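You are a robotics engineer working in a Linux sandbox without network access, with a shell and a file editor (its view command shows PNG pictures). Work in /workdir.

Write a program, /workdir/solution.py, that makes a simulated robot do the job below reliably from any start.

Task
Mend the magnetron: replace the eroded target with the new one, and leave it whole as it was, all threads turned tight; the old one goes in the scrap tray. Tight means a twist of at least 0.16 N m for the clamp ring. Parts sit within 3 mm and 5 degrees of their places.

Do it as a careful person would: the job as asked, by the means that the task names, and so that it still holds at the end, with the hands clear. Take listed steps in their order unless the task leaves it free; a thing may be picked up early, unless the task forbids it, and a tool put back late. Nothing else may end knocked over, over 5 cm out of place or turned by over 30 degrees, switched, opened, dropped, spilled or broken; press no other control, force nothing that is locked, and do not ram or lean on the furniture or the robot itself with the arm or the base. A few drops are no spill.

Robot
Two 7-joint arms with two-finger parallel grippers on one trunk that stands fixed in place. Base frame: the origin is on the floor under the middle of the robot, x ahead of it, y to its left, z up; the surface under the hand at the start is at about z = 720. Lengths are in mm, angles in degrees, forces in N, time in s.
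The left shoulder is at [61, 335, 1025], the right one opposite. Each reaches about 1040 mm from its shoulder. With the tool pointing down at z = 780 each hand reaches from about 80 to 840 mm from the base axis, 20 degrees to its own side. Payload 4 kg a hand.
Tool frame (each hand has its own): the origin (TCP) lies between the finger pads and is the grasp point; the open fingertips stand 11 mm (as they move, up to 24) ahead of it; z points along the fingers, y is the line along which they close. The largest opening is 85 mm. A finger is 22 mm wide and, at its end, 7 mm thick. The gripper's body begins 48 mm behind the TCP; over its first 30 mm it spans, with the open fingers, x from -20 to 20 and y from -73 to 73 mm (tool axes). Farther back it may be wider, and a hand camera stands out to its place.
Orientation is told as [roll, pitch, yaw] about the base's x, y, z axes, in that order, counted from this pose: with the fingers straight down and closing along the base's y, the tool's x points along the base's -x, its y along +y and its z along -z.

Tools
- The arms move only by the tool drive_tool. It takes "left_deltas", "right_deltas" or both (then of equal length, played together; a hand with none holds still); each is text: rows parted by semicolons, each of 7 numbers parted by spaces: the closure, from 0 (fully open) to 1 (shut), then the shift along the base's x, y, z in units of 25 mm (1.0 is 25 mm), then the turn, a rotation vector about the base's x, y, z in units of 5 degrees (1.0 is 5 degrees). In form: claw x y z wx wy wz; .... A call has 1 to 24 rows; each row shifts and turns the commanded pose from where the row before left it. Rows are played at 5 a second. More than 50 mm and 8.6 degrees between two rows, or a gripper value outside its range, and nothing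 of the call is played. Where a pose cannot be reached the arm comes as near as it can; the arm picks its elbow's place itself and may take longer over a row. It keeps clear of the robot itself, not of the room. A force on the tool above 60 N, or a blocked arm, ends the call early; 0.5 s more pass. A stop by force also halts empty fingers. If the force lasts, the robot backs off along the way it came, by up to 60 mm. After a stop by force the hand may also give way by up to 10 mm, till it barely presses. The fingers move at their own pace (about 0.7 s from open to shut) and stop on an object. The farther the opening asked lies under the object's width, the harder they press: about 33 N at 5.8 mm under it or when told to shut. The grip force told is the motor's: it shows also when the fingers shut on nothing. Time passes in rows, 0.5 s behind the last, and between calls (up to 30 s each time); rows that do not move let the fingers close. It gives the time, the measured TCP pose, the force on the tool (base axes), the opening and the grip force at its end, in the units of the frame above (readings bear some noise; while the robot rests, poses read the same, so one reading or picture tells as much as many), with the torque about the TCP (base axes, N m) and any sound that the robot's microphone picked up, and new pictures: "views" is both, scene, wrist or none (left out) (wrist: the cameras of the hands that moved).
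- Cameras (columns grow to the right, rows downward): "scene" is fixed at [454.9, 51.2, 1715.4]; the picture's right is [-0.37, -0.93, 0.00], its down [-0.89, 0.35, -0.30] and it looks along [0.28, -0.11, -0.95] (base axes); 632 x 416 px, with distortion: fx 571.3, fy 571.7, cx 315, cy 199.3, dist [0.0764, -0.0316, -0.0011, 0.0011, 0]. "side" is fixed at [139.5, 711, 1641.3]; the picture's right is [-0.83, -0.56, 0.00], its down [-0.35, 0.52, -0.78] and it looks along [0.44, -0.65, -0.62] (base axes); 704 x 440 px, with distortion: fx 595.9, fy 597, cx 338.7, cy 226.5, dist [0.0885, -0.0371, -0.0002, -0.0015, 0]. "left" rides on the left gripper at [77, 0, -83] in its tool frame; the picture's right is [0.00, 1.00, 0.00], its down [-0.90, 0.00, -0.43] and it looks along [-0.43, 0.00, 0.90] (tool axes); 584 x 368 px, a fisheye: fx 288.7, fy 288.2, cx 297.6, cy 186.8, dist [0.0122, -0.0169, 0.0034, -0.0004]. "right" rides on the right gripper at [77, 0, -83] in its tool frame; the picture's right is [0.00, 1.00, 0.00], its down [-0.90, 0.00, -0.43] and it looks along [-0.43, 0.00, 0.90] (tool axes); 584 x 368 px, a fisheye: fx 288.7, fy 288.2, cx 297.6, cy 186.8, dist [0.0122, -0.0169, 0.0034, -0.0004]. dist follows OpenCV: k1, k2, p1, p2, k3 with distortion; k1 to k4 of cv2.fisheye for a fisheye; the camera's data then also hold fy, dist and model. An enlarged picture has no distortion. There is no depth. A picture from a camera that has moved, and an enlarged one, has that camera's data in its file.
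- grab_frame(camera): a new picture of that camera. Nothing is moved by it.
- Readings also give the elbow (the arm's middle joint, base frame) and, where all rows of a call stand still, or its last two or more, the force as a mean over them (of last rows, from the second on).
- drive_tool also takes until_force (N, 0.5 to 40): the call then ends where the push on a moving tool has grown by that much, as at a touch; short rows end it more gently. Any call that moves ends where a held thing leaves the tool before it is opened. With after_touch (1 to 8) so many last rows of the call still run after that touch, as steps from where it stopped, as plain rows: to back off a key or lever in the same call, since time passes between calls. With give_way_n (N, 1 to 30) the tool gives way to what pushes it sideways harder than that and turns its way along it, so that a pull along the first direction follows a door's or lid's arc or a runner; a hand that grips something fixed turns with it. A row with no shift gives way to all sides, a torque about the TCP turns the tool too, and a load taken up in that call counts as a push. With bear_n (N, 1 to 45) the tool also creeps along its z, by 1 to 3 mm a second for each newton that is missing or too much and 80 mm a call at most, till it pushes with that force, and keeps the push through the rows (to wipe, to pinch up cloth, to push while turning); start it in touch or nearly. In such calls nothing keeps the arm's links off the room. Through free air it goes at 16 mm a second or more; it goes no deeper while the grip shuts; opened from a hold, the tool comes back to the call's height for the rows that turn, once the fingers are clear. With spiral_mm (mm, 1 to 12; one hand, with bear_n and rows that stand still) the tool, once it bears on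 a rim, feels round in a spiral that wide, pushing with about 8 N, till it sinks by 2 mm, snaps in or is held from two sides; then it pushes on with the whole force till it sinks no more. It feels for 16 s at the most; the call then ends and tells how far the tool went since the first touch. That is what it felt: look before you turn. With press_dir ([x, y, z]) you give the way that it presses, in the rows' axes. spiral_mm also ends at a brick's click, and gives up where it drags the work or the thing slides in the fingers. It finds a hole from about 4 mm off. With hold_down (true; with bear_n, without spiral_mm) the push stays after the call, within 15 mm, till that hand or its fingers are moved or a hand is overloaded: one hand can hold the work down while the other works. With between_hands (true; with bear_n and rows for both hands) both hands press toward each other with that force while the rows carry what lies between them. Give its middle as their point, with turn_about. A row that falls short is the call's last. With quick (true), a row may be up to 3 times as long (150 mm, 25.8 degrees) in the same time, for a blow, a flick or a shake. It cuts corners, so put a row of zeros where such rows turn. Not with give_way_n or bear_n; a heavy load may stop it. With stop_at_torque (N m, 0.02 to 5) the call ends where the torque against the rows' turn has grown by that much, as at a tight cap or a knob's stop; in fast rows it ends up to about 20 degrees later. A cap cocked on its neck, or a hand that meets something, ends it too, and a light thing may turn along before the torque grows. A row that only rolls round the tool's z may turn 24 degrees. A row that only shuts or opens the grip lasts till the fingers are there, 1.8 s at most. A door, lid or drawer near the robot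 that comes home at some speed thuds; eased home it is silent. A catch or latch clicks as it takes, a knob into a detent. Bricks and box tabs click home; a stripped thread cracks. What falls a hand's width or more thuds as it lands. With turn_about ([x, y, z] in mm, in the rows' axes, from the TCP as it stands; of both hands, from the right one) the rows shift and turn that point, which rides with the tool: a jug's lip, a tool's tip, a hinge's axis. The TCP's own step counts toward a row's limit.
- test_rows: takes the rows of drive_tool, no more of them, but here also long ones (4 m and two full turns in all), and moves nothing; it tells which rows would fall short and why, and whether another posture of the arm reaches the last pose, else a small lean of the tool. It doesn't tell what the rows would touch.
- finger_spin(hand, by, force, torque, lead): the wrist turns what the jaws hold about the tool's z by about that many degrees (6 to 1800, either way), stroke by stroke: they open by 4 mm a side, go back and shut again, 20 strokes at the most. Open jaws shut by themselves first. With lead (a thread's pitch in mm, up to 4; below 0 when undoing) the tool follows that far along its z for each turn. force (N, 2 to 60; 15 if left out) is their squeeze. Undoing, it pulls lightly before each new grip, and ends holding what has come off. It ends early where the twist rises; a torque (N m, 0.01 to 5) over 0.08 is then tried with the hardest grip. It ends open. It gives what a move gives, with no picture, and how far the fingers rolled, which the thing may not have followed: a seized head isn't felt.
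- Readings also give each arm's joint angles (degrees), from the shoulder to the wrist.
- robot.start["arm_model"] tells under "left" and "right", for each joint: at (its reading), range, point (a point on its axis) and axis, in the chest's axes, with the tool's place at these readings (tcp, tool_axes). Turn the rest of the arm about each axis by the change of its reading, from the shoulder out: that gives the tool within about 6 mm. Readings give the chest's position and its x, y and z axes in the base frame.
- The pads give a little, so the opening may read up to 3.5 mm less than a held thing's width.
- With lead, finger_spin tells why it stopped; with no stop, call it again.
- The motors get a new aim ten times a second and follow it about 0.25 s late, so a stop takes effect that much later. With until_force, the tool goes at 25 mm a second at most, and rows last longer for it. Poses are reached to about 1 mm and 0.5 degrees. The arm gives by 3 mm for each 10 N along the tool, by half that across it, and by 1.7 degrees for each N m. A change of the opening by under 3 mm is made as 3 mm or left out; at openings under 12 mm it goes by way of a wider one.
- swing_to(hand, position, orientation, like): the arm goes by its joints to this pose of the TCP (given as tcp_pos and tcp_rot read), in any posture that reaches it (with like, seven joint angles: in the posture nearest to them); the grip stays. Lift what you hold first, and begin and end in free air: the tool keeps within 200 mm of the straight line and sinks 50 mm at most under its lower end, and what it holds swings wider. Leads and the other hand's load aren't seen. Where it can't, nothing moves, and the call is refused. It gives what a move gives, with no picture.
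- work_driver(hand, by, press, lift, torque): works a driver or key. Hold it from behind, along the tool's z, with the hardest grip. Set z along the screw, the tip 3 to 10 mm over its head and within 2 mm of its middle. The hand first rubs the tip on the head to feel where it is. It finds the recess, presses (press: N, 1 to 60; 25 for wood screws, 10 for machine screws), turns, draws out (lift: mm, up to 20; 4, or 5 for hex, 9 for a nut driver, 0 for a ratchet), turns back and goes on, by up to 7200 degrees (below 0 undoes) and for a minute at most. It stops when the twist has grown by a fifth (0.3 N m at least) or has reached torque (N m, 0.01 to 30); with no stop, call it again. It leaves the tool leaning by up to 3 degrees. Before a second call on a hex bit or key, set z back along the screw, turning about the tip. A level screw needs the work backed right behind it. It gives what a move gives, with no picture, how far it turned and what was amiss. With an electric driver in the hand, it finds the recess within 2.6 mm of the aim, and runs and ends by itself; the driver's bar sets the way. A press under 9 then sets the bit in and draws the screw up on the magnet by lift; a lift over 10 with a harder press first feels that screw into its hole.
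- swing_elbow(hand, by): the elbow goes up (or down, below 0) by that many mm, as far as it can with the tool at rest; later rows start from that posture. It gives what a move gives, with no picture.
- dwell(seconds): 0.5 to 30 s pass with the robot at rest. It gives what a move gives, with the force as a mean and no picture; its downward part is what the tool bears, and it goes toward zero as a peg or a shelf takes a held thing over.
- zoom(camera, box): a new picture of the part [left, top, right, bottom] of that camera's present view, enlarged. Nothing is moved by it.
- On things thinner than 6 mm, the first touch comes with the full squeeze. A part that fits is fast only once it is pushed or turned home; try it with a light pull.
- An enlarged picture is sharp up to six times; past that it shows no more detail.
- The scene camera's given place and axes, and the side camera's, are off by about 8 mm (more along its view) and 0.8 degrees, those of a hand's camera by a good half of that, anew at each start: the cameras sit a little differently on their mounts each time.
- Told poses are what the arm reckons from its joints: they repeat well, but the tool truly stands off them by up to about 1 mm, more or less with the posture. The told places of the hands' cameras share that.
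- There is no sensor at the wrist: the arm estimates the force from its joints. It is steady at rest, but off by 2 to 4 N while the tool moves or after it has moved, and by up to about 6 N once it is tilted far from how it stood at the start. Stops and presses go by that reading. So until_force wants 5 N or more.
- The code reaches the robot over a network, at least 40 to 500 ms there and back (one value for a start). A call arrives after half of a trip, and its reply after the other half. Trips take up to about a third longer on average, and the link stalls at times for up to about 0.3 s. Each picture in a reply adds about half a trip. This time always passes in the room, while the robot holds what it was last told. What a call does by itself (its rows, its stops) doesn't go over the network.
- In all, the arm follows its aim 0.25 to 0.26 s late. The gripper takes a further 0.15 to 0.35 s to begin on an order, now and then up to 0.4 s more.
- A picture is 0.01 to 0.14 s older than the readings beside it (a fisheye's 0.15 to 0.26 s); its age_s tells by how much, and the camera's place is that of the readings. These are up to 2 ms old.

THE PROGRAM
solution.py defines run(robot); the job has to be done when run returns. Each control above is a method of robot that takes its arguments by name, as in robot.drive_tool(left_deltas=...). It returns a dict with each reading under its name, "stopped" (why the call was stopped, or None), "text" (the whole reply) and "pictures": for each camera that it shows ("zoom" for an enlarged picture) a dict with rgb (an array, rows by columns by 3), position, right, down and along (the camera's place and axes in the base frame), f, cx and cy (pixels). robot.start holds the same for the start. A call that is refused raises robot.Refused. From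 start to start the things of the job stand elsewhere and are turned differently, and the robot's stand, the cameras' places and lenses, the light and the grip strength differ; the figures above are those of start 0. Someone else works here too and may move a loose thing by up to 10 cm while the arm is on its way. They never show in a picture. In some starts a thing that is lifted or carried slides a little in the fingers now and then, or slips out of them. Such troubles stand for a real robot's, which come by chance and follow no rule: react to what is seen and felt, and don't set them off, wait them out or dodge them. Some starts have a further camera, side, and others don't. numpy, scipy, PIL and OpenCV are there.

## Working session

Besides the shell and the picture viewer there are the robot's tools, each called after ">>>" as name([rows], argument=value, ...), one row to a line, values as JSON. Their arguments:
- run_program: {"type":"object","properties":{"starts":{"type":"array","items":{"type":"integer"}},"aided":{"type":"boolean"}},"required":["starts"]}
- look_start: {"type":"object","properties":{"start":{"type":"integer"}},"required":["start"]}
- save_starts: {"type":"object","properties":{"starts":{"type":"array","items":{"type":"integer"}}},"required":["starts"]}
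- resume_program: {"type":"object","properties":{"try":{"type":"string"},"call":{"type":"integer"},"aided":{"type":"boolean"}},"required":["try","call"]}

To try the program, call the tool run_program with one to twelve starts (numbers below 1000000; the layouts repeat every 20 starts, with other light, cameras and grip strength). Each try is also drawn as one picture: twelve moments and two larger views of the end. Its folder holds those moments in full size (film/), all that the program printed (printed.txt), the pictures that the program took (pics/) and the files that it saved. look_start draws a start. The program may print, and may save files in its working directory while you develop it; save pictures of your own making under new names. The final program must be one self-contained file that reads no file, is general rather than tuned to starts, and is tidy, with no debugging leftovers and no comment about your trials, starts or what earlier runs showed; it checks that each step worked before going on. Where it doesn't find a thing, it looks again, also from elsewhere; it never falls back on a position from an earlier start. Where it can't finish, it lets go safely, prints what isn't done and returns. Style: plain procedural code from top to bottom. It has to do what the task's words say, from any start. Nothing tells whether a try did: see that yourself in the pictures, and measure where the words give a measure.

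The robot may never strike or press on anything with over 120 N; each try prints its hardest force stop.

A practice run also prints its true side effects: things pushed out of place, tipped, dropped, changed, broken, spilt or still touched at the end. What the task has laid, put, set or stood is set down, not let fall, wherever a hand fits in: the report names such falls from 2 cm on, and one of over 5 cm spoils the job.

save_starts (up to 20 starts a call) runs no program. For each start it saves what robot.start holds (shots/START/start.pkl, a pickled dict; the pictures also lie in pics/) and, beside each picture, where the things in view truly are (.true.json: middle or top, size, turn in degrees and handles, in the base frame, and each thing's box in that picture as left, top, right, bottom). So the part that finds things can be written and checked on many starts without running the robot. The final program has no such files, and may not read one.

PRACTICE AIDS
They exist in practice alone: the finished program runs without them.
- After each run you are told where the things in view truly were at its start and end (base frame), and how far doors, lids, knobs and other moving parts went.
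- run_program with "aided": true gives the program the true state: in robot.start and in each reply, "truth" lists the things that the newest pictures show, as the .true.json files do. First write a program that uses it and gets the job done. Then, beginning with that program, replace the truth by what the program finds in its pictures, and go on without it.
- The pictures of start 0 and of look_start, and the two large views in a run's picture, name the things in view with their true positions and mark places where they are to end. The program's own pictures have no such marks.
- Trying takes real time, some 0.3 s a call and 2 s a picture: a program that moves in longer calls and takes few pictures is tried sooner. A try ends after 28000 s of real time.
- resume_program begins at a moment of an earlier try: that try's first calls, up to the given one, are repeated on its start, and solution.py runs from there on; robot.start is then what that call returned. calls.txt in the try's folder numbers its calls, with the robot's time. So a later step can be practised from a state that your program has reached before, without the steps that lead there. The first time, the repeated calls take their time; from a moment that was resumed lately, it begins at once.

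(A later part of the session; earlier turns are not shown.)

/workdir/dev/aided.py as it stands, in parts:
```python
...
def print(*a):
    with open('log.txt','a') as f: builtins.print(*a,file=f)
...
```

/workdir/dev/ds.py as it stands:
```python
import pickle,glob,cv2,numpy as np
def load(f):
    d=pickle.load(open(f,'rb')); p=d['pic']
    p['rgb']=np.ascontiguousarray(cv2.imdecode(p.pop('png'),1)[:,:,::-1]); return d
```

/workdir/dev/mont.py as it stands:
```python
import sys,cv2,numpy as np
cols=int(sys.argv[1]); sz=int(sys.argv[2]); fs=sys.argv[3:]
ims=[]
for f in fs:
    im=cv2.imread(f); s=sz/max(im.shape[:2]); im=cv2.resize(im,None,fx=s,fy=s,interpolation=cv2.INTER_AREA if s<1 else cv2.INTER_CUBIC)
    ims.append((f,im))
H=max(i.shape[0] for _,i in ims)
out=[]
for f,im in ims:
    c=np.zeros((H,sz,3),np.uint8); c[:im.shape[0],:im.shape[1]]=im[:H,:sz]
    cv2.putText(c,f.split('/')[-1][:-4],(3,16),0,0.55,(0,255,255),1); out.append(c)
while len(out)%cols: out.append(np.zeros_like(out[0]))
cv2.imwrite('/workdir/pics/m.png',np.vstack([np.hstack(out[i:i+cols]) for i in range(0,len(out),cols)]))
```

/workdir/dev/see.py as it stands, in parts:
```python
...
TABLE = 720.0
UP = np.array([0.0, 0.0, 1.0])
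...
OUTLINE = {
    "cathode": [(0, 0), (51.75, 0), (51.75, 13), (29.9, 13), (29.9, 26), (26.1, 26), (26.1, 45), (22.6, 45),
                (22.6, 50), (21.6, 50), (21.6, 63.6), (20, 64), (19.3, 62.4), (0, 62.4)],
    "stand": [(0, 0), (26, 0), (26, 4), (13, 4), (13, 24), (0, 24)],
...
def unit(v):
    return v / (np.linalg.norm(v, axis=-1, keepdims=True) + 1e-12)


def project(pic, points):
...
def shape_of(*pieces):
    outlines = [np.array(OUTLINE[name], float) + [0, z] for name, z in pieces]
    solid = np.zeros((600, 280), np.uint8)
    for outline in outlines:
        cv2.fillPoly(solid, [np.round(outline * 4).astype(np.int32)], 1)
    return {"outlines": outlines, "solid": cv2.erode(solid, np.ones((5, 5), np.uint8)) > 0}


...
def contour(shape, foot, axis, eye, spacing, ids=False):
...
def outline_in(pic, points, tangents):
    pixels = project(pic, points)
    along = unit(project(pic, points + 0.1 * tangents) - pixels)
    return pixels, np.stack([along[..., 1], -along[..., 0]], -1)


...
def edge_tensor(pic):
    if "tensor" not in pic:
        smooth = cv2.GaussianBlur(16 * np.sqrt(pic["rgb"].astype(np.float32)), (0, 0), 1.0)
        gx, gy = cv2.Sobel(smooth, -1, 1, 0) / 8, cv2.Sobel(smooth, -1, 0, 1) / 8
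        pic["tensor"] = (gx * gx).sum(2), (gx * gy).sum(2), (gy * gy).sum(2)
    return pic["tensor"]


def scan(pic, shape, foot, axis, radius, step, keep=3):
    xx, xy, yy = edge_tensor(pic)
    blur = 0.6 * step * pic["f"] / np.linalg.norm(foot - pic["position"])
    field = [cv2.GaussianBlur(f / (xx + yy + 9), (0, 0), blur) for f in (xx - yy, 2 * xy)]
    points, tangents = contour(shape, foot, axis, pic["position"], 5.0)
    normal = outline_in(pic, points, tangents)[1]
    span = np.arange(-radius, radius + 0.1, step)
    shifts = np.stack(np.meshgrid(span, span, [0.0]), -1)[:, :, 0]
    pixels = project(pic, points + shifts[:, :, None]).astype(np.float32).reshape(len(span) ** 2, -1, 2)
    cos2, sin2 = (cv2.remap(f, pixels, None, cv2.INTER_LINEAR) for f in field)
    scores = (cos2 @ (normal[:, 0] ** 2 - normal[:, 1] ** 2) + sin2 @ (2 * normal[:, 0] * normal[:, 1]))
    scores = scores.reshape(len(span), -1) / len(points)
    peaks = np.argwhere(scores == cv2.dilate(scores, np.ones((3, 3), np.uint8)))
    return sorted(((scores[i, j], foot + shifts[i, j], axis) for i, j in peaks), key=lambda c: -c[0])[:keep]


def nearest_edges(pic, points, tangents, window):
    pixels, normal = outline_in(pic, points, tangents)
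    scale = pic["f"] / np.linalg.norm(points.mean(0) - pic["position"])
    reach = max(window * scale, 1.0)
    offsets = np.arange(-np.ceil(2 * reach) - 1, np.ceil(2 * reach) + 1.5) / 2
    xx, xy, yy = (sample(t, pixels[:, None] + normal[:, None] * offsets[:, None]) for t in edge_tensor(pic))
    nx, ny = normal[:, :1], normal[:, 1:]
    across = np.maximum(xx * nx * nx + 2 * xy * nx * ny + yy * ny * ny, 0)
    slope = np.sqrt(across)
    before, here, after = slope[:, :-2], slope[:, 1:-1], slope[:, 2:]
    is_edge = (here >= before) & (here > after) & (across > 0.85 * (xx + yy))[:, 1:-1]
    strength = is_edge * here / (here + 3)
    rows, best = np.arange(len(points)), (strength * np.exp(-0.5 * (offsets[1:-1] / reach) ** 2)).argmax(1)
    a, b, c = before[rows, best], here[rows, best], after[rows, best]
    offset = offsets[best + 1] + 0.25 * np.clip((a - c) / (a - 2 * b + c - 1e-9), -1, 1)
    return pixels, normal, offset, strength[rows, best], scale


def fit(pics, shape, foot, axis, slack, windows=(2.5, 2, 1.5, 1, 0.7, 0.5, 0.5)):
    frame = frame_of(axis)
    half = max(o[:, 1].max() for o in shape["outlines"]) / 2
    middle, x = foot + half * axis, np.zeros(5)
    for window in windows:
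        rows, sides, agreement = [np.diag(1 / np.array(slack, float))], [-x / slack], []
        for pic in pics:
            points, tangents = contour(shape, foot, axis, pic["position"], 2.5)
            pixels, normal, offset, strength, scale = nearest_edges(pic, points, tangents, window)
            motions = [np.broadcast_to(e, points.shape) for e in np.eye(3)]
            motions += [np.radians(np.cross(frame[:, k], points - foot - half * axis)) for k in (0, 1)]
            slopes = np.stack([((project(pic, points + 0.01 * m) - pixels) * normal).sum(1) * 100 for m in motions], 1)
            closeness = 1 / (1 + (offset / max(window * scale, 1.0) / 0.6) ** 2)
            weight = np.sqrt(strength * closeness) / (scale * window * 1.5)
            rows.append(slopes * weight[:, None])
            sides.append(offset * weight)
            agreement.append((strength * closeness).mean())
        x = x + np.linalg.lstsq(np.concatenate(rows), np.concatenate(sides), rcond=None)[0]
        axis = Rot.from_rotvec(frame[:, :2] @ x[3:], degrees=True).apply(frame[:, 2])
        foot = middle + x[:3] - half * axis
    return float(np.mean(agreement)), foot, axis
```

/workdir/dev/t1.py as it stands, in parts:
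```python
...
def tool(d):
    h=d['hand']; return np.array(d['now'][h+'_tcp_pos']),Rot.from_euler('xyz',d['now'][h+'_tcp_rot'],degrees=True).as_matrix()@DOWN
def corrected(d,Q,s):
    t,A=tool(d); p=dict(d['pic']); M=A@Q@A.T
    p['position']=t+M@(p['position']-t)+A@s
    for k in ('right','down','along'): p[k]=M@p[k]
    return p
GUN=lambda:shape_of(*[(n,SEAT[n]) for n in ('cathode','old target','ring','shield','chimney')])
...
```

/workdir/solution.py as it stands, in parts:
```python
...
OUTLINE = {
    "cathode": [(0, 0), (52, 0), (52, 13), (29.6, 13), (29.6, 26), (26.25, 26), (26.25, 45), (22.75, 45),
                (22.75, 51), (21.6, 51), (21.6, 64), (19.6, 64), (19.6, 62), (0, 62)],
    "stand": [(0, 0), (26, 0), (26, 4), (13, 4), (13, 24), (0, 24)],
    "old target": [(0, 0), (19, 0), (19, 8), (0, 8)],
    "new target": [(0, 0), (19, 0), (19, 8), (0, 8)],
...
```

```bash
cd /workdir/dev; python3 - <<'E'
s=open('see.py').read()
s=s.replace('''[(0, 0), (51.75, 0), (51.75, 13), (29.9, 13), (29.9, 26), (26.1, 26), (26.1, 45), (22.6, 45),
                (22.6, 50), (21.6, 50), (21.6, 63.6), (20, 64), (19.3, 62.4), (0, 62.4)]''','''[(0, 0), (51.75, 0), (51.75, 13.2), (30.1, 13.2), (30.1, 26), (26.1, 26), (26.1, 45), (22.6, 46.5),
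                (22.6, 49.6), (21.6, 51), (21.6, 63.2), (20, 64.1), (19.3, 62.5), (0, 62.5)]''')
a=s.index('def scan('); b=s.index('def nearest_edges')
s=s[:a]+'''def direction_field(pic, blur):
    xx, xy, yy = edge_tensor(pic)
    key = ("field", round(max(blur, 0.5) * 2) / 2)
    if key not in pic:
        pic[key] = [cv2.GaussianBlur(f / (xx + yy + 9), (0, 0), key[1]) for f in (xx - yy, 2 * xy)]
    return pic[key]


def scan(pic, shape, foot, axis, radius, step, keep=2):
    field = direction_field(pic, 0.5 * step * pic["f"] / np.linalg.norm(foot - pic["position"]))
    points, tangents = contour(shape, foot, axis, pic["position"], 6.0)
    pixels, normal = outline_in(pic, points, tangents)
    span = np.arange(-radius, radius + 0.1, step)
    shifts = np.stack(np.meshgrid(span, span), -1).reshape(-1, 2).astype(np.float32)
    slopes = np.stack([project(pic, points + e) - pixels for e in np.eye(3)[:2]]).astype(np.float32)
    pixels = (shifts @ slopes.reshape(2, -1)).reshape(len(shifts), -1, 2) + pixels.astype(np.float32)
    cos2, sin2 = (cv2.remap(f, pixels, None, cv2.INTER_LINEAR) for f in field)
    scores = cos2 @ (normal[:, 0] ** 2 - normal[:, 1] ** 2) + sin2 @ (2 * normal[:, 0] * normal[:, 1])
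    grid = scores.reshape(len(span), -1)
    peaks = np.flatnonzero(grid == cv2.dilate(grid, np.ones((3, 3), np.uint8)))
    return [(scores[k] / len(points), foot + np.r_[shifts[k], 0], axis) for k in peaks[np.argsort(-scores[peaks])[:keep]]]


'''+s[b:]
open('see.py','w').write(s)
E
cat > t4.py <<'E'
from t1 import *
import json
def wide(pic,shape,lies,step=3,R=36):
    C=[]
    for x in np.arange(280,900,2*R):
        for y in np.arange(-600,601,2*R):
            c=np.array([x,y,TABLE]); u=project(pic,c+UP*20)
            if not(0<u[0]<pic['rgb'].shape[1] and 0<u[1]<pic['rgb'].shape[0]): continue
            if pic.get('model')=='fisheye' and np.hypot(*(c-pic['position'])[:2])>450: continue
            for f,a in lies: C+=scan(pic,shape,c+f,a,R,step)
    C.sort(key=lambda c:-c[0]); return C
def distinct(C,H,n):
    out=[]
    for c in C:
        if all(np.linalg.norm(c[1]+c[2]*H/2-o[1]-o[2]*H/2)>15 for o in out): out.append(c)
        if len(out)==n: break
    return out
if __name__=='__main__':
  for s in list(range(20))+list(range(100,120)):
    d=pickle.load(open('/workdir/shots/%d/start.pkl'%s,'rb')); T={}
    for f in glob.glob('/workdir/shots/%d/pics/*.true.json'%s):
        for t in json.load(open(f))['things']: T[t['name']]=t
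    line='%3d'%s; t0=time.time()
    for name,S,cams in (('gun chimney',GUN(),('left','right','scene')),('target',shape_of(('stand',0),('new target',24)),('right','scene'))):
        for cam in cams:
            C=distinct(wide(d['pictures'][cam],S,[(np.zeros(3),UP)]),0,12); e=[np.linalg.norm(c[1][:2]-T[name]['centre'][:2]) for c in C]
            k=[i for i,v in enumerate(e) if v<35]; o=[c[0] for c,v in zip(C,e) if v>=35]
            line+=' | %s %s %s'%(cam[0],'#%d %.2f/%.2f e%2.0f'%(k[0],C[k[0]][0],o[0],e[k[0]]) if k else '--              ','')
    print(line,'%.1fs'%(time.time()-t0))
E
python3 t4.py
```

```text
  0 | l #0 0.46/0.32 e 5  | r #0 0.57/0.28 e 3  | s #0 0.73/0.42 e 8  | r #0 0.79/0.34 e 2  | s #0 0.86/0.75 e 6  1.6s
  1 | l #0 0.31/0.30 e 5  | r #0 0.50/0.27 e 7  | s #0 0.63/0.41 e 4  | r #0 0.72/0.36 e 5  | s #0 0.65/0.60 e 6  1.6s
  2 | l #0 0.55/0.26 e 8  | r #0 0.56/0.28 e 4  | s #0 0.66/0.42 e12  | r #0 0.81/0.34 e 8  | s #0 0.78/0.66 e 9  1.7s
  3 | l #0 0.53/0.25 e 8  | r #0 0.52/0.28 e 9  | s #0 0.72/0.47 e 3  | r #0 0.82/0.42 e 8  | s #0 0.86/0.80 e 3  1.7s
  4 | l #0 0.47/0.25 e 8  | r #0 0.55/0.26 e 5  | s #0 0.70/0.47 e16  | r #0 0.79/0.34 e10  | s #0 0.84/0.66 e17  1.6s
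  5 | l #0 0.35/0.25 e 6  | r #1 0.26/0.28 e 8  | s #0 0.64/0.39 e12  | r #0 0.79/0.32 e 4  | s #0 0.85/0.61 e12  1.8s
  6 | l #0 0.52/0.29 e 8  | r #0 0.42/0.28 e 4  | s #0 0.60/0.33 e 7  | r #0 0.78/0.37 e 5  | s #7 0.42/0.65 e 7  1.8s
  7 | l #0 0.49/0.29 e 7  | r #0 0.55/0.26 e 6  | s #0 0.79/0.57 e 5  | r #0 0.82/0.37 e 7  | s #0 0.92/0.76 e 3  1.7s
  8 | l #0 0.46/0.31 e11  | r #0 0.57/0.25 e 2  | s #0 0.56/0.33 e14  | r #0 0.80/0.31 e 1  | s #0 0.68/0.58 e16  1.8s
  9 | l #0 0.54/0.23 e10  | r #0 0.43/0.32 e10  | s #0 0.63/0.41 e20  | r #0 0.79/0.50 e 6  | s #0 0.86/0.65 e21  1.8s
 10 | l #0 0.55/0.25 e 6  | r #0 0.52/0.30 e 7  | s #0 0.56/0.33 e10  | r #0 0.79/0.28 e 6  | s #0 0.85/0.55 e 9  1.8s
 11 | l #0 0.55/0.22 e 6  | r #0 0.43/0.32 e 4  | s #0 0.59/0.27 e 6  | r #0 0.77/0.31 e 1  | s #6 0.38/0.58 e 6  1.9s
 12 | l #0 0.53/0.27 e12  | r #0 0.52/0.32 e 6  | s #0 0.58/0.35 e17  | r #0 0.82/0.55 e 6  | s #0 0.86/0.63 e19  2.1s
 13 | l #0 0.50/0.24 e10  | r #0 0.45/0.30 e13  | s #0 0.75/0.43 e16  | r #0 0.79/0.35 e 7  | s #0 0.79/0.79 e16  2.0s
 14 | l #0 0.47/0.30 e 4  | r #0 0.45/0.27 e 1  | s #0 0.68/0.40 e 8  | r #0 0.78/0.34 e 1  | s #0 0.76/0.71 e 4  2.0s
 15 | l #0 0.53/0.31 e 8  | r #0 0.53/0.28 e 4  | s #0 0.49/0.32 e15  | r #0 0.80/0.39 e 8  | s #0 0.83/0.59 e16  2.1s
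 16 | l #0 0.55/0.26 e 3  | r #0 0.39/0.22 e 4  | s #0 0.57/0.26 e22  | r #0 0.76/0.36 e 1  | s #0 0.65/0.56 e23  1.8s
 17 | l #0 0.53/0.28 e 3  | r #0 0.47/0.39 e 6  | s #0 0.55/0.34 e14  | r #0 0.78/0.58 e 6  | s #0 0.67/0.63 e13  2.1s
 18 | l #0 0.51/0.36 e 3  | r #0 0.53/0.31 e 7  | s #0 0.52/0.33 e15  | r #0 0.75/0.41 e 4  | s #0 0.87/0.59 e17  2.0s
 19 | l #0 0.52/0.27 e 9  | r #0 0.51/0.29 e 4  | s #0 0.64/0.40 e 8  | r #0 0.82/0.35 e 1  | s #0 0.81/0.55 e 9  2.0s
100 | l #0 0.48/0.31 e 9  | r #0 0.53/0.27 e 9  | s #0 0.79/0.56 e21  | r #0 0.81/0.32 e12  | s #0 0.92/0.81 e21  2.1s
101 | l #0 0.27/0.24 e10  | r #0 0.38/0.26 e 4  | s #0 0.78/0.51 e19  | r #0 0.76/0.33 e 4  | s #0 0.83/0.82 e24  1.8s
102 | l #0 0.47/0.30 e 3  | r #0 0.52/0.31 e 7  | s #0 0.71/0.55 e12  | r #0 0.84/0.54 e 5  | s #0 0.87/0.82 e13  1.6s
103 | l #0 0.51/0.24 e10  | r #0 0.54/0.23 e 2  | s #0 0.72/0.42 e 3  | r #0 0.79/0.37 e 1  | s #0 0.79/0.73 e 4  1.8s
104 | l #0 0.53/0.30 e 5  | r #0 0.53/0.25 e 9  | s #0 0.71/0.42 e20  | r #0 0.82/0.38 e 9  | s #0 0.86/0.69 e22  2.0s
105 | l #0 0.34/0.29 e 7  | r #0 0.40/0.22 e10  | s #0 0.60/0.29 e 5  | r #0 0.76/0.30 e 5  | s #0 0.78/0.61 e 6  1.5s
106 | l #0 0.54/0.27 e 8  | r #0 0.42/0.29 e 8  | s #0 0.73/0.57 e17  | r #0 0.81/0.36 e 1  | s #0 0.86/0.80 e20  1.6s
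107 | l #0 0.36/0.27 e 6  | r #2 0.27/0.27 e 3  | s #0 0.57/0.33 e10  | r #0 0.75/0.31 e 6  | s #0 0.84/0.60 e10  1.8s
108 | l #0 0.52/0.25 e 7  | r #0 0.37/0.24 e 9  | s #0 0.53/0.32 e 8  | r #0 0.76/0.30 e 7  | s #0 0.82/0.58 e 5  1.9s
109 | l #0 0.58/0.28 e 6  | r #0 0.35/0.32 e 5  | s #0 0.58/0.38 e11  | r #0 0.82/0.49 e 4  | s --                2.1s
110 | l #0 0.45/0.26 e10  | r #0 0.34/0.27 e 8  | s #0 0.61/0.37 e 8  | r #0 0.79/0.32 e 8  | s #0 0.87/0.61 e 8  1.6s
111 | l #0 0.37/0.27 e 6  | r #0 0.37/0.23 e 8  | s #0 0.79/0.39 e 9  | r #0 0.79/0.29 e 7  | s #0 0.84/0.74 e 8  1.7s
112 | l #0 0.53/0.30 e13  | r #0 0.51/0.31 e10  | s #0 0.76/0.46 e 5  | r #0 0.82/0.55 e10  | s #0 0.86/0.79 e 6  1.9s
113 | l #0 0.51/0.27 e 7  | r #0 0.40/0.30 e11  | s #0 0.61/0.35 e19  | r #0 0.79/0.33 e 7  | s #0 0.87/0.65 e20  1.8s
114 | l #0 0.39/0.28 e13  | r #0 0.48/0.25 e 4  | s #0 0.57/0.37 e14  | r #0 0.78/0.34 e 4  | s #0 0.84/0.63 e16  1.9s
115 | l #0 0.50/0.30 e 3  | r #0 0.56/0.29 e 4  | s #0 0.58/0.39 e25  | r #0 0.82/0.37 e 4  | s #0 0.83/0.62 e26  1.8s
116 | l #0 0.55/0.30 e 7  | r #0 0.35/0.27 e 6  | s #0 0.74/0.47 e12  | r #0 0.79/0.32 e 5  | s #0 0.85/0.74 e16  1.8s
117 | l #0 0.52/0.29 e 8  | r #0 0.49/0.36 e 7  | s #0 0.53/0.33 e13  | r #0 0.83/0.58 e 8  | s #0 0.75/0.64 e15  1.9s
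118 | l #0 0.52/0.25 e 3  | r #0 0.50/0.33 e 9  | s #0 0.58/0.36 e13  | r #0 0.81/0.55 e 7  | s #0 0.89/0.57 e13  1.8s
119 | l #0 0.55/0.29 e10  | r #0 0.51/0.31 e 3  | s #0 0.78/0.46 e12  | r #0 0.83/0.40 e 4  | s #0 0.88/0.83 e16  1.8s
```

```bash
cd /workdir/dev; cat > t5.py <<'E'
from t4 import *
cal=pickle.load(open('cal2.pkl','rb'))
NAME={'gun chimney':'chimney','ground shield':'shield','clamp ring':'ring','eroded target':'old target','target':'new target'}
def lies(n,k=24):
    o=np.array(OUTLINE[n],float); H=o[:,1].max(); L=[]
    t=np.radians(5 if n=='chimney' else 0)
    for a in [UP,-UP]+[np.array([np.cos(q)*np.cos(t),np.sin(q)*np.cos(t),np.sin(t)]) for q in np.arange(k)*2*np.pi/k]:
        low=(o[:,1]*a[2]-o[:,0]*np.hypot(*a[:2])).min(); L.append((np.r_[-a[:2]*H/2,-low],a))
    return L,H
P={'chimney':{1:(364,-80),2:(360,-81),3:(359,-94)},'shield':{1:(364,-81),2:(361,-81),3:(359,-102)},'ring':{1:(364,-81),2:(360,-83),3:(358,-65)},'old target':{1:(355,-80),2:(360,-81)}}
for run in ['/workdir/runs/014_start0','/workdir/runs/011_start12','/workdir/runs/011_start14','/workdir/runs/011_start5']:
    for f in sorted(glob.glob(run+'/ds_*.pkl')):
        d=pickle.load(open(f,'rb')); w=d['tag'].split(' ',1)
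        if not w[0].startswith(('wide','slip','new')): continue
        d=load(f); Q,s,g,h=cal[run]; p=corrected(d,Q,s) if d['hand']==h else d['pic']
        for nm in ([w[1]] if len(w)>1 else ['gun chimney','ground shield','clamp ring']):
            n=NAME.get(nm,nm); L,H=lies(n); T={t['name']:t for t in d['truth']}
            xy=P[n][int(w[0][-1])] if w[0].startswith('wide') else T[nm]['centre'][:2] if nm in T else (0,0)
            t0=time.time(); S=shape_of((n,0)); C=distinct(wide(p,S,L),H,8)
            print(f[-20:],d['hand'],d['tag'],n,xy,' '.join('%s%.2f(%s)'%('*' if np.linalg.norm((c[1]+c[2]*H/2)[:2]-xy)<25 else '',c[0],'U' if c[2][2]>.5 else 'D' if c[2][2]<-.5 else '%d'%np.degrees(np.arctan2(c[2][1],c[2][0]))) for c in C),'%.1fs'%(time.time()-t0))
E
python3 t5.py
```

```text
14_start0/ds_011.pkl right wide1 chimney chimney (364, -80) 0.63(-120) 0.60(-120) 0.60(-45) 0.59(-45) 0.58(119) 0.58(59) 0.56(119) 0.55(-59) 1.7s
14_start0/ds_016.pkl right wide2 chimney chimney (360, -81) *0.68(U) 0.62(-120) 0.62(180) 0.61(180) 0.61(180) 0.61(180) 0.61(59) 0.60(180) 1.9s
14_start0/ds_022.pkl right wide3 chimney chimney (359, -94) 0.62(119) 0.60(90) 0.58(-45) 0.58(-105) 0.57(-120) 0.57(-45) 0.57(-45) 0.56(-120) 2.3s
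14_start0/ds_033.pkl right wide1 shield shield (364, -81) 0.59(119) 0.57(-120) 0.54(-59) *0.52(0) 0.51(59) 0.50(-45) 0.50(135) 0.50(U) 2.7s
14_start0/ds_038.pkl right wide2 shield shield (361, -81) *0.58(D) 0.58(119) 0.57(119) 0.57(59) 0.55(-59) 0.54(-90) 0.54(-59) 0.54(180) 3.0s
14_start0/ds_044.pkl right wide3 shield shield (359, -102) 0.58(14) 0.56(U) 0.56(-120) 0.56(-59) 0.54(-59) 0.52(59) 0.52(59) 0.50(-59) 3.5s
14_start0/ds_056.pkl right wide1 ring ring (364, -81) 0.72(-120) 0.70(119) 0.70(-59) 0.64(-59) 0.62(59) 0.60(-105) 0.60(-120) 0.59(0) 1.9s
14_start0/ds_061.pkl right wide2 ring ring (360, -83) *0.83(U) 0.79(-120) 0.75(119) 0.71(-59) 0.68(-59) 0.67(59) 0.62(-59) 0.61(75) 2.1s
14_start0/ds_067.pkl right wide3 ring ring (358, -65) *0.84(U) 0.79(119) 0.69(59) 0.66(-120) 0.64(59) 0.64(-59) 0.62(-90) 0.62(-105) 2.5s
14_start0/ds_078.pkl right wide1 old target old target (355, -80) 0.70(-59) 0.68(-120) 0.65(-59) 0.63(-75) 0.60(-105) 0.60(-150) 0.58(59) 0.56(-105) 0.9s
14_start0/ds_083.pkl right wide2 old target old target (360, -81) *0.94(U) 0.69(119) 0.68(-59) 0.66(-90) 0.66(-105) 0.65(D) 0.63(-59) 0.62(75) 1.1s
1_start12/ds_006.pkl scene slip gun chimney chimney [467.0, 308.0] 0.72(D) 0.69(165) 0.68(D) 0.66(U) 0.65(0) 0.63(0) 0.61(0) 0.61(-30) 4.3s
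1_start12/ds_007.pkl right slip gun chimney chimney [467.0, 308.0] 0.54(135) 0.54(135) 0.53(-59) 0.50(59) 0.49(45) 0.49(59) 0.48(-45) *0.47(180) 1.6s
1_start14/ds_012.pkl scene slip clamp ring ring (0, 0) 0.79(180) 0.77(180) 0.74(D) 0.70(U) 0.69(180) 0.67(D) 0.66(180) 0.65(-165) 4.3s
1_start14/ds_013.pkl right slip clamp ring ring (0, 0) 0.64(D) 0.61(-59) 0.60(-59) 0.60(59) 0.59(59) 0.58(59) 0.58(59) 0.57(-120) 2.2s
11_start5/ds_018.pkl scene new chimney [529.0, -160.0] 0.81(D) 0.79(U) *0.72(D) 0.66(D) 0.63(D) 0.59(180) 0.59(180) 0.57(0) 3.6s
11_start5/ds_018.pkl scene new shield [515.0, -53.0] *0.83(U) 0.73(U) 0.61(U) 0.57(U) 0.56(U) 0.53(14) 0.48(-105) 0.47(-165) 5.7s
11_start5/ds_018.pkl scene new ring [580.0, 32.0] *0.87(U) 0.76(D) 0.73(U) 0.64(D) 0.64(D) 0.61(180) 0.59(-165) 0.55(180) 4.1s
```

```bash
cd /workdir; python3 - <<'E'
import sys; sys.path.insert(0,'dev')
from ds import *
L=['014_start0/ds_011','014_start0/ds_033','014_start0/ds_056','011_start12/ds_006','011_start12/ds_007','011_start14/ds_012']
import os
fs=[]
for k,f in enumerate(L):
    d=load('runs/'+f+'.pkl'); cv2.imwrite('pics/a%d.png'%k,d['pic']['rgb'][:,:,::-1]); fs.append('pics/a%d.png'%k)
os.system('python3 dev/mont.py 3 620 '+' '.join(fs))
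E
```

```text
(no output)
```

View /workdir/pics/m.png

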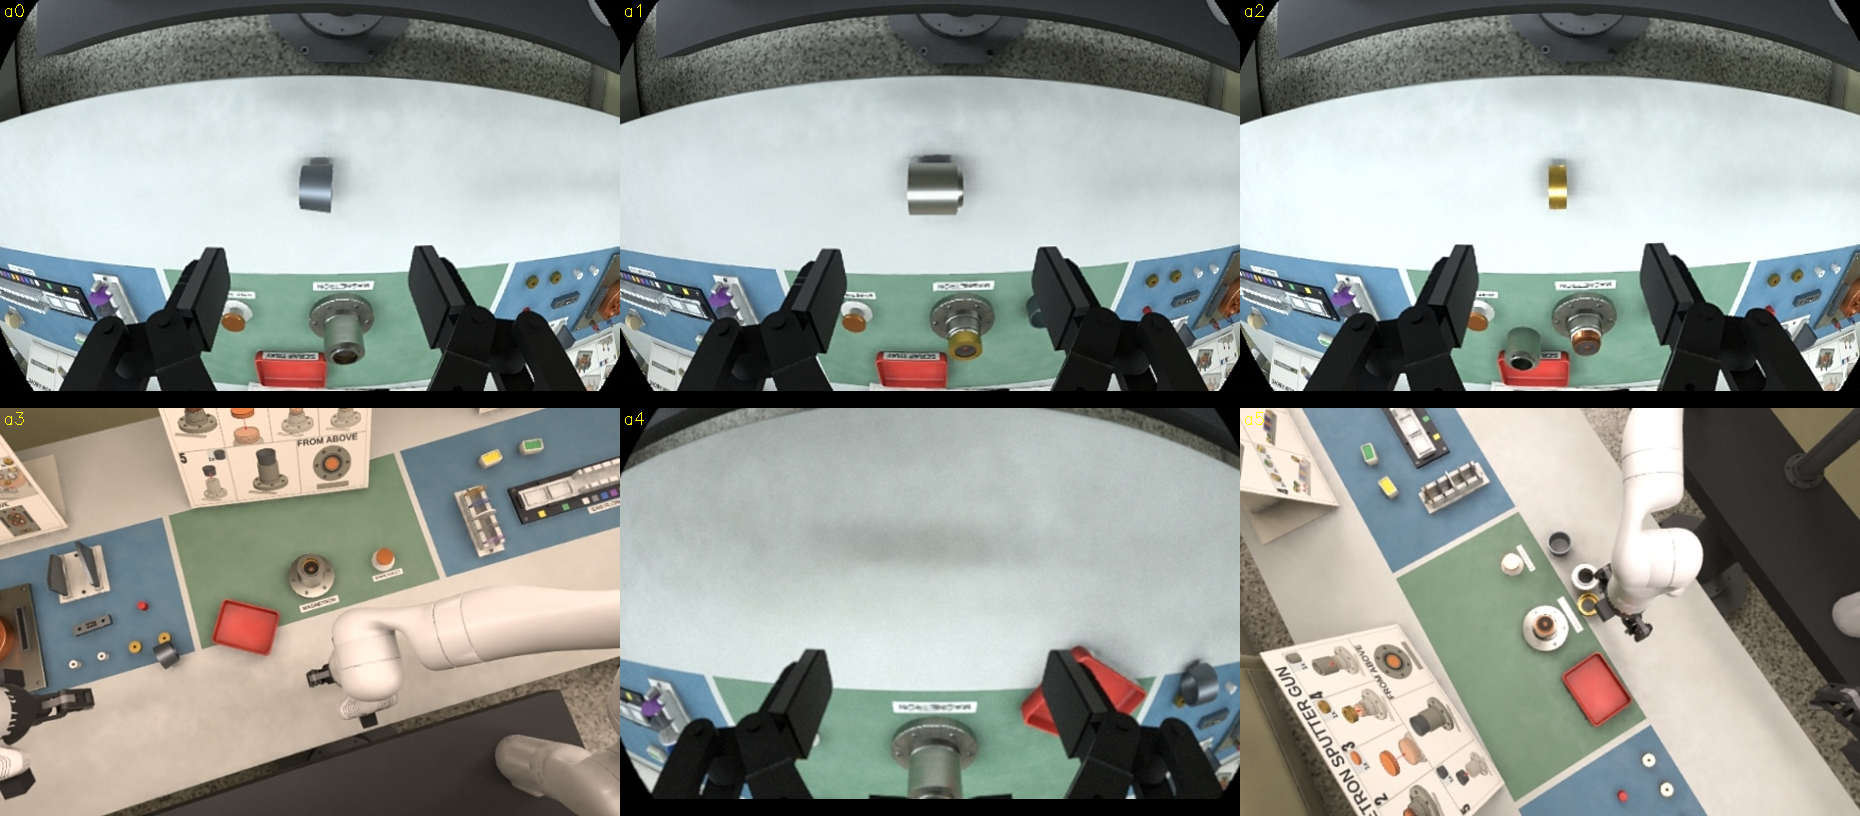

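```bash
cd /workdir/dev; cat > t6.py <<'E'
from t4 import *
cal=pickle.load(open('cal2.pkl','rb'))
run='/workdir/runs/014_start0'; Q,s,g,h=cal[run]
ims=[]
for k,n,c in ((11,'chimney',[364,-80,746.4]),(33,'shield',[364,-81,749.6]),(56,'ring',[364,-81,745])):
    d=load(run+'/ds_%03d.pkl'%k); p=corrected(d,Q,s); S=shape_of((n,0)); H=max(z for r,z in OUTLINE[n]); a=np.array([0,1,0.]); f=np.array(c)-a*H/2
    for R,st in ((3,1),(36,3),(36,2)):
        print(n,R,st,[(round(q[0],2),q[1]-f) for q in scan(p,S,f,a,R,st)])
    u=project(p,c).astype(int); im=cv2.resize(p['rgb'][u[1]-50:u[1]+50,u[0]-50:u[0]+50,::-1],None,fx=5,fy=5,interpolation=cv2.INTER_CUBIC)
    P,T=contour(S,f,a,p['position'],6.)
    for v in (project(p,P)-u+50.5)*5: cv2.circle(im,(int(v[0]),int(v[1])),2,(0,0,255),-1)
    ims.append(im)
cv2.imwrite('/workdir/pics/m.png',np.hstack(ims))
E
python3 t6.py
```

```text
chimney 3 1 [(np.float64(0.6), array([ 2., -1.,  0.]))]
chimney 36 3 [(np.float64(0.53), array([0., 0., 0.])), (np.float64(0.49), array([-9.,  0.,  0.]))]
chimney 36 2 [(np.float64(0.53), array([0., 0., 0.])), (np.float64(0.49), array([-10.,   0.,   0.]))]
shield 3 1 [(np.float64(0.46), array([0., 1., 0.]))]
shield 36 3 [(np.float64(0.34), array([-9.,  0.,  0.])), (np.float64(0.33), array([0., 0., 0.]))]
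shield 36 2 [(np.float64(0.39), array([0., 2., 0.])), (np.float64(0.39), array([-8.,  0.,  0.]))]
ring 3 1 [(np.float64(0.57), array([-3.,  1.,  0.])), (np.float64(0.52), array([2., 0., 0.]))]
ring 36 3 [(np.float64(0.5), array([-3.,  0.,  0.])), (np.float64(0.3), array([-6., 21.,  0.]))]
ring 36 2 [(np.float64(0.5), array([-2.,  0.,  0.])), (np.float64(0.29), array([-32.,   0.,   0.]))]
```

View /workdir/pics/m.png

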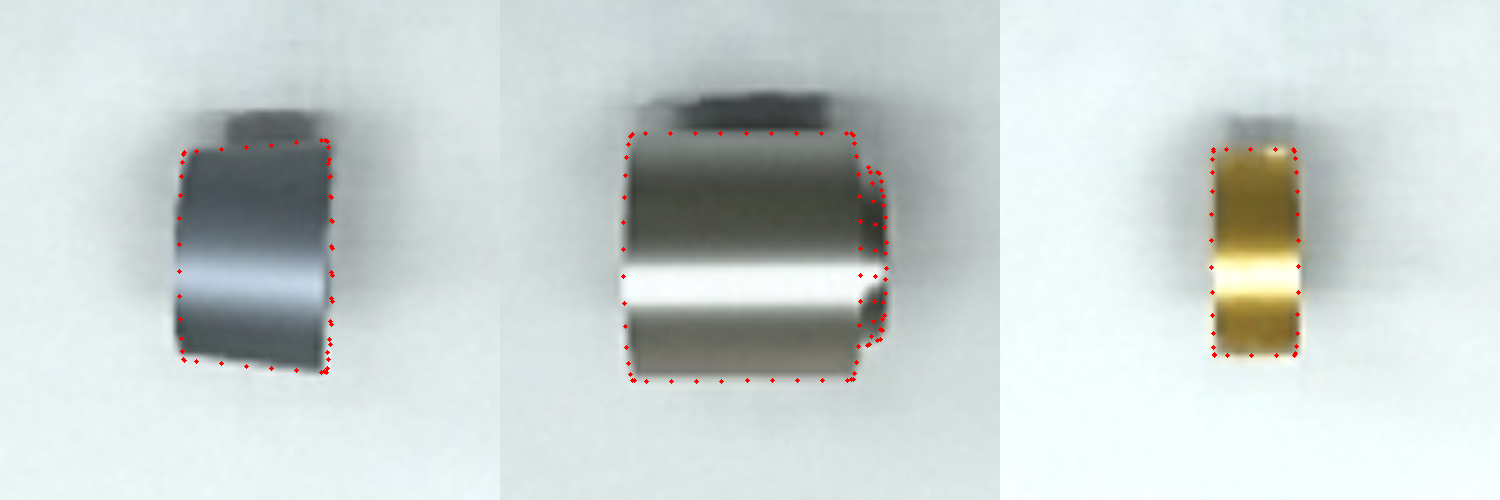

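```bash
cd /workdir/dev; python3 - <<'E'
s=open('see.py').read()
s=s.replace('''    along = unit(project(pic, points + 0.1 * tangents) - pixels)
    return pixels, np.stack([along[..., 1], -along[..., 0]], -1)
''','''    along = project(pic, points + 0.1 * tangents) - pixels
    normal = unit(along[:, ::-1] * [1, -1])
    length = np.linalg.norm(along, axis=1) + 1e-9
    share = length / ((normal @ normal.T) ** 4 @ length + 1e-9)
    return pixels, normal, share / share.sum()
''')
s=s.replace("    pixels, normal = outline_in(pic, points, tangents)\n    span","    pixels, normal, share = outline_in(pic, points, tangents)\n    span")
s=s.replace("scores = cos2 @ (normal[:, 0] ** 2 - normal[:, 1] ** 2) + sin2 @ (2 * normal[:, 0] * normal[:, 1])","nx, ny = normal.T\n    scores = cos2 @ (share * (nx * nx - ny * ny)) + sin2 @ (share * 2 * nx * ny)")
s=s.replace("scores[k] / len(points)","scores[k]")
s=s.replace('''def nearest_edges(pic, points, tangents, window):
    pixels, normal = outline_in(pic, points, tangents)
    scale = pic["f"] / np.linalg.norm(points.mean(0) - pic["position"])
    reach = max(window * scale, 1.0)
''','''def nearest_edges(pic, pixels, normal, reach):
''')
s=s.replace("return pixels, normal, offset, strength[rows, best], scale","return offset, strength[rows, best]")
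s=s.replace('''            pixels, normal, offset, strength, scale = nearest_edges(pic, points, tangents, window)
''','''            pixels, normal, share = outline_in(pic, points, tangents)
            reach = max(1.0, window * pic["f"] / np.linalg.norm(middle - pic["position"]))
            offset, strength = nearest_edges(pic, pixels, normal, reach)
''')
s=s.replace('''            closeness = 1 / (1 + (offset / max(window * scale, 1.0) / 0.6) ** 2)
            weight = np.sqrt(strength * closeness) / (scale * window * 1.5)
''','''            match = strength / (1 + (offset / reach / 0.6) ** 2)
            weight = np.sqrt(match) / (1.5 * reach)
''')
s=s.replace("agreement.append((strength * closeness).mean())","agreement.append(match @ share)")
open('see.py','w').write(s)
E
sed -i 's/            if pic.get(.model.)==.fisheye. and np.hypot.*/            if pic.get("model")=="fisheye" and (np.hypot(*(c-pic["position"])[:2])>450 or u[1]>LIM[0]): continue/; s/^def wide/LIM=[368]\ndef wide/' t4.py
sed -i 's/^cal=pickle/LIM[0]=235\ncal=pickle/' t5.py; python3 t5.py
cat > t7.py <<'E'
from t4 import *
cal=pickle.load(open('cal2.pkl','rb'))
NAME={'gun chimney':'chimney','ground shield':'shield','clamp ring':'ring','eroded target':'old target','target':'new target'}
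def lies(n,k=24):
    o=np.array(OUTLINE[n],float); H=o[:,1].max(); L=[]
    t=np.radians(5 if n=='chimney' else 0)
    for a in [UP,-UP]+[np.array([np.cos(q)*np.cos(t),np.sin(q)*np.cos(t),np.sin(t)]) for q in np.arange(k)*2*np.pi/k]:
        low=(o[:,1]*a[2]-o[:,0]*np.hypot(*a[:2])).min(); L.append((np.r_[-a[:2]*H/2,-low],a))
    return L,H
def desc(a): return 'U' if a[2]>.5 else 'D' if a[2]<-.5 else '%d'%np.degrees(np.arctan2(a[1],a[0]))
for run in ['/workdir/runs/014_start0','/workdir/runs/011_start5']:
    Q,s,g,h=cal[run]
    for f in sorted(glob.glob(run+'/ds_*.pkl')):
        d=pickle.load(open(f,'rb')); w=d['tag'].split(' ',1)
        if not w[0].startswith(('turned','bare','pick')) or d['hand']!=h: continue
        d=load(f); p=corrected(d,Q,s); c=tool(d)[0]*[1,1,0]+UP*TABLE+[7,-9,0]; line='%s %-20s'%(f[-7:-4],d['tag']); t0=time.time()
        for n in ('chimney','shield','ring','old target'):
            L,H=lies(n); S=shape_of((n,0)); C=sorted(sum((scan(p,S,c+f0,a,24,2,1) for f0,a in L),[]),key=lambda c:-c[0])
            F=sorted([fit([p],S,c[1],c[2],[5,5,1,5,5])+(i,) for i,c in enumerate(C[:5])],key=lambda c:-c[0])
            o=[q for q in F if q[2]@F[0][2]<.9]
            line+=' | %s%s %.2f(%4s #%d %.2f) %.2f'%('*' if w[-1].endswith(n) else ' ',n[0],F[0][0],desc(F[0][2]),F[0][3],C[F[0][3]][0],o[0][0] if o else 0)
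        print(line,'%.1f'%(time.time()-t0))
E
python3 t7.py
```

```text
14_start0/ds_011.pkl right wide1 chimney chimney (364, -80) *0.53(90) 0.29(-15) 0.29(0) *0.29(90) 0.29(0) 0.27(0) 0.27(-90) 0.27(0) 1.4s
14_start0/ds_016.pkl right wide2 chimney chimney (360, -81) *0.67(D) *0.42(29) 0.40(45) 0.40(180) 0.38(U) 0.37(59) 0.35(0) 0.34(180) 2.0s
14_start0/ds_022.pkl right wide3 chimney chimney (359, -94) *0.63(-90) 0.42(105) 0.42(180) 0.42(D) 0.40(105) 0.39(0) 0.38(-120) 0.37(-90) 2.3s
14_start0/ds_033.pkl right wide1 shield shield (364, -81) *0.48(0) 0.37(D) *0.34(0) 0.34(0) 0.33(0) 0.30(59) 0.28(180) 0.28(180) 2.5s
14_start0/ds_038.pkl right wide2 shield shield (361, -81) *0.58(D) 0.38(0) 0.35(-15) 0.35(59) 0.34(D) 0.34(90) 0.32(-59) 0.31(0) 3.3s
14_start0/ds_044.pkl right wide3 shield shield (359, -102) 0.46(-59) *0.46(90) 0.42(0) 0.39(105) 0.39(-59) 0.38(90) 0.38(14) 0.38(-15) 4.2s
14_start0/ds_056.pkl right wide1 ring ring (364, -81) *0.56(U) *0.56(-90) *0.36(119) 0.32(180) *0.32(-120) 0.32(180) 0.32(180) 0.31(180) 1.6s
14_start0/ds_061.pkl right wide2 ring ring (360, -83) *0.84(U) 0.43(59) *0.42(-150) 0.41(-59) 0.38(-90) 0.37(-120) *0.36(105) 0.35(-30) 2.2s
14_start0/ds_067.pkl right wide3 ring ring (358, -65) *0.84(U) *0.42(180) 0.41(-135) 0.35(59) 0.35(-165) 0.35(119) 0.35(0) 0.34(-15) 2.6s
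14_start0/ds_078.pkl right wide1 old target old target (355, -80) *0.70(-90) *0.55(U) 0.41(90) 0.39(-59) 0.38(-90) 0.37(U) 0.37(U) 0.34(-120) 0.7s
14_start0/ds_083.pkl right wide2 old target old target (360, -81) *0.94(U) 0.54(75) 0.48(59) 0.46(-59) 0.40(-59) 0.40(-90) 0.39(90) 0.36(D) 0.9s
1_start12/ds_006.pkl scene slip gun chimney chimney [467.0, 308.0] 0.73(D) 0.68(165) 0.67(D) 0.66(0) 0.65(U) 0.59(0) 0.59(D) 0.58(0) 6.0s
1_start12/ds_007.pkl right slip gun chimney chimney [467.0, 308.0] *0.42(45) *0.28(-15) 0.23(150) 0.21(105) 0.21(-75) 0.21(-150) 0.21(-30) 0.21(-165) 0.9s
1_start14/ds_012.pkl scene slip clamp ring ring (0, 0) 0.76(D) 0.71(180) 0.71(U) 0.66(D) 0.65(0) 0.64(U) 0.62(180) 0.61(0) 6.0s
1_start14/ds_013.pkl right slip clamp ring ring (0, 0) 0.64(D) 0.45(D) 0.43(105) 0.43(-75) 0.43(90) 0.41(U) 0.40(119) 0.40(-15) 1.6s
11_start5/ds_018.pkl scene new chimney [529.0, -160.0] 0.81(D) 0.79(U) *0.71(D) 0.64(D) 0.64(D) 0.62(0) 0.49(-105) 0.47(150) 5.3s
11_start5/ds_018.pkl scene new shield [515.0, -53.0] *0.83(U) 0.74(U) 0.61(U) 0.60(U) 0.57(U) 0.55(-105) 0.49(-90) 0.45(-15) 9.9s
11_start5/ds_018.pkl scene new ring [580.0, 32.0] *0.89(U) 0.77(D) 0.71(U) 0.64(D) 0.63(D) 0.58(180) 0.54(-105) 0.53(-165) 5.7sTraceback (most recent call last):
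  File "/workdir/dev/t7.py", line 19, in <module>
    F=sorted([fit([p],S,c[1],c[2],[5,5,1,5,5])+(i,) for i,c in enumerate(C[:5])],key=lambda c:-c[0])
              ~~~^^^^^^^^^^^^^^^^^^^^^^^^^^^^^
  File "/workdir/dev/see.py", line 161, in fit
    offset, strength = nearest_edges(pic, pixels, normal, reach)
                       ~~~~~~~~~~~~~^^^^^^^^^^^^^^^^^^^^^^^^^^^^
  File "/workdir/dev/see.py", line 145, in nearest_edges
    rows, best = np.arange(len(points)), (strength * np.exp(-0.5 * (offsets[1:-1] / reach) ** 2)).argmax(1)
                               ^^^^^^
NameError: name 'points' is not defined. Did you mean: 'print'?
```

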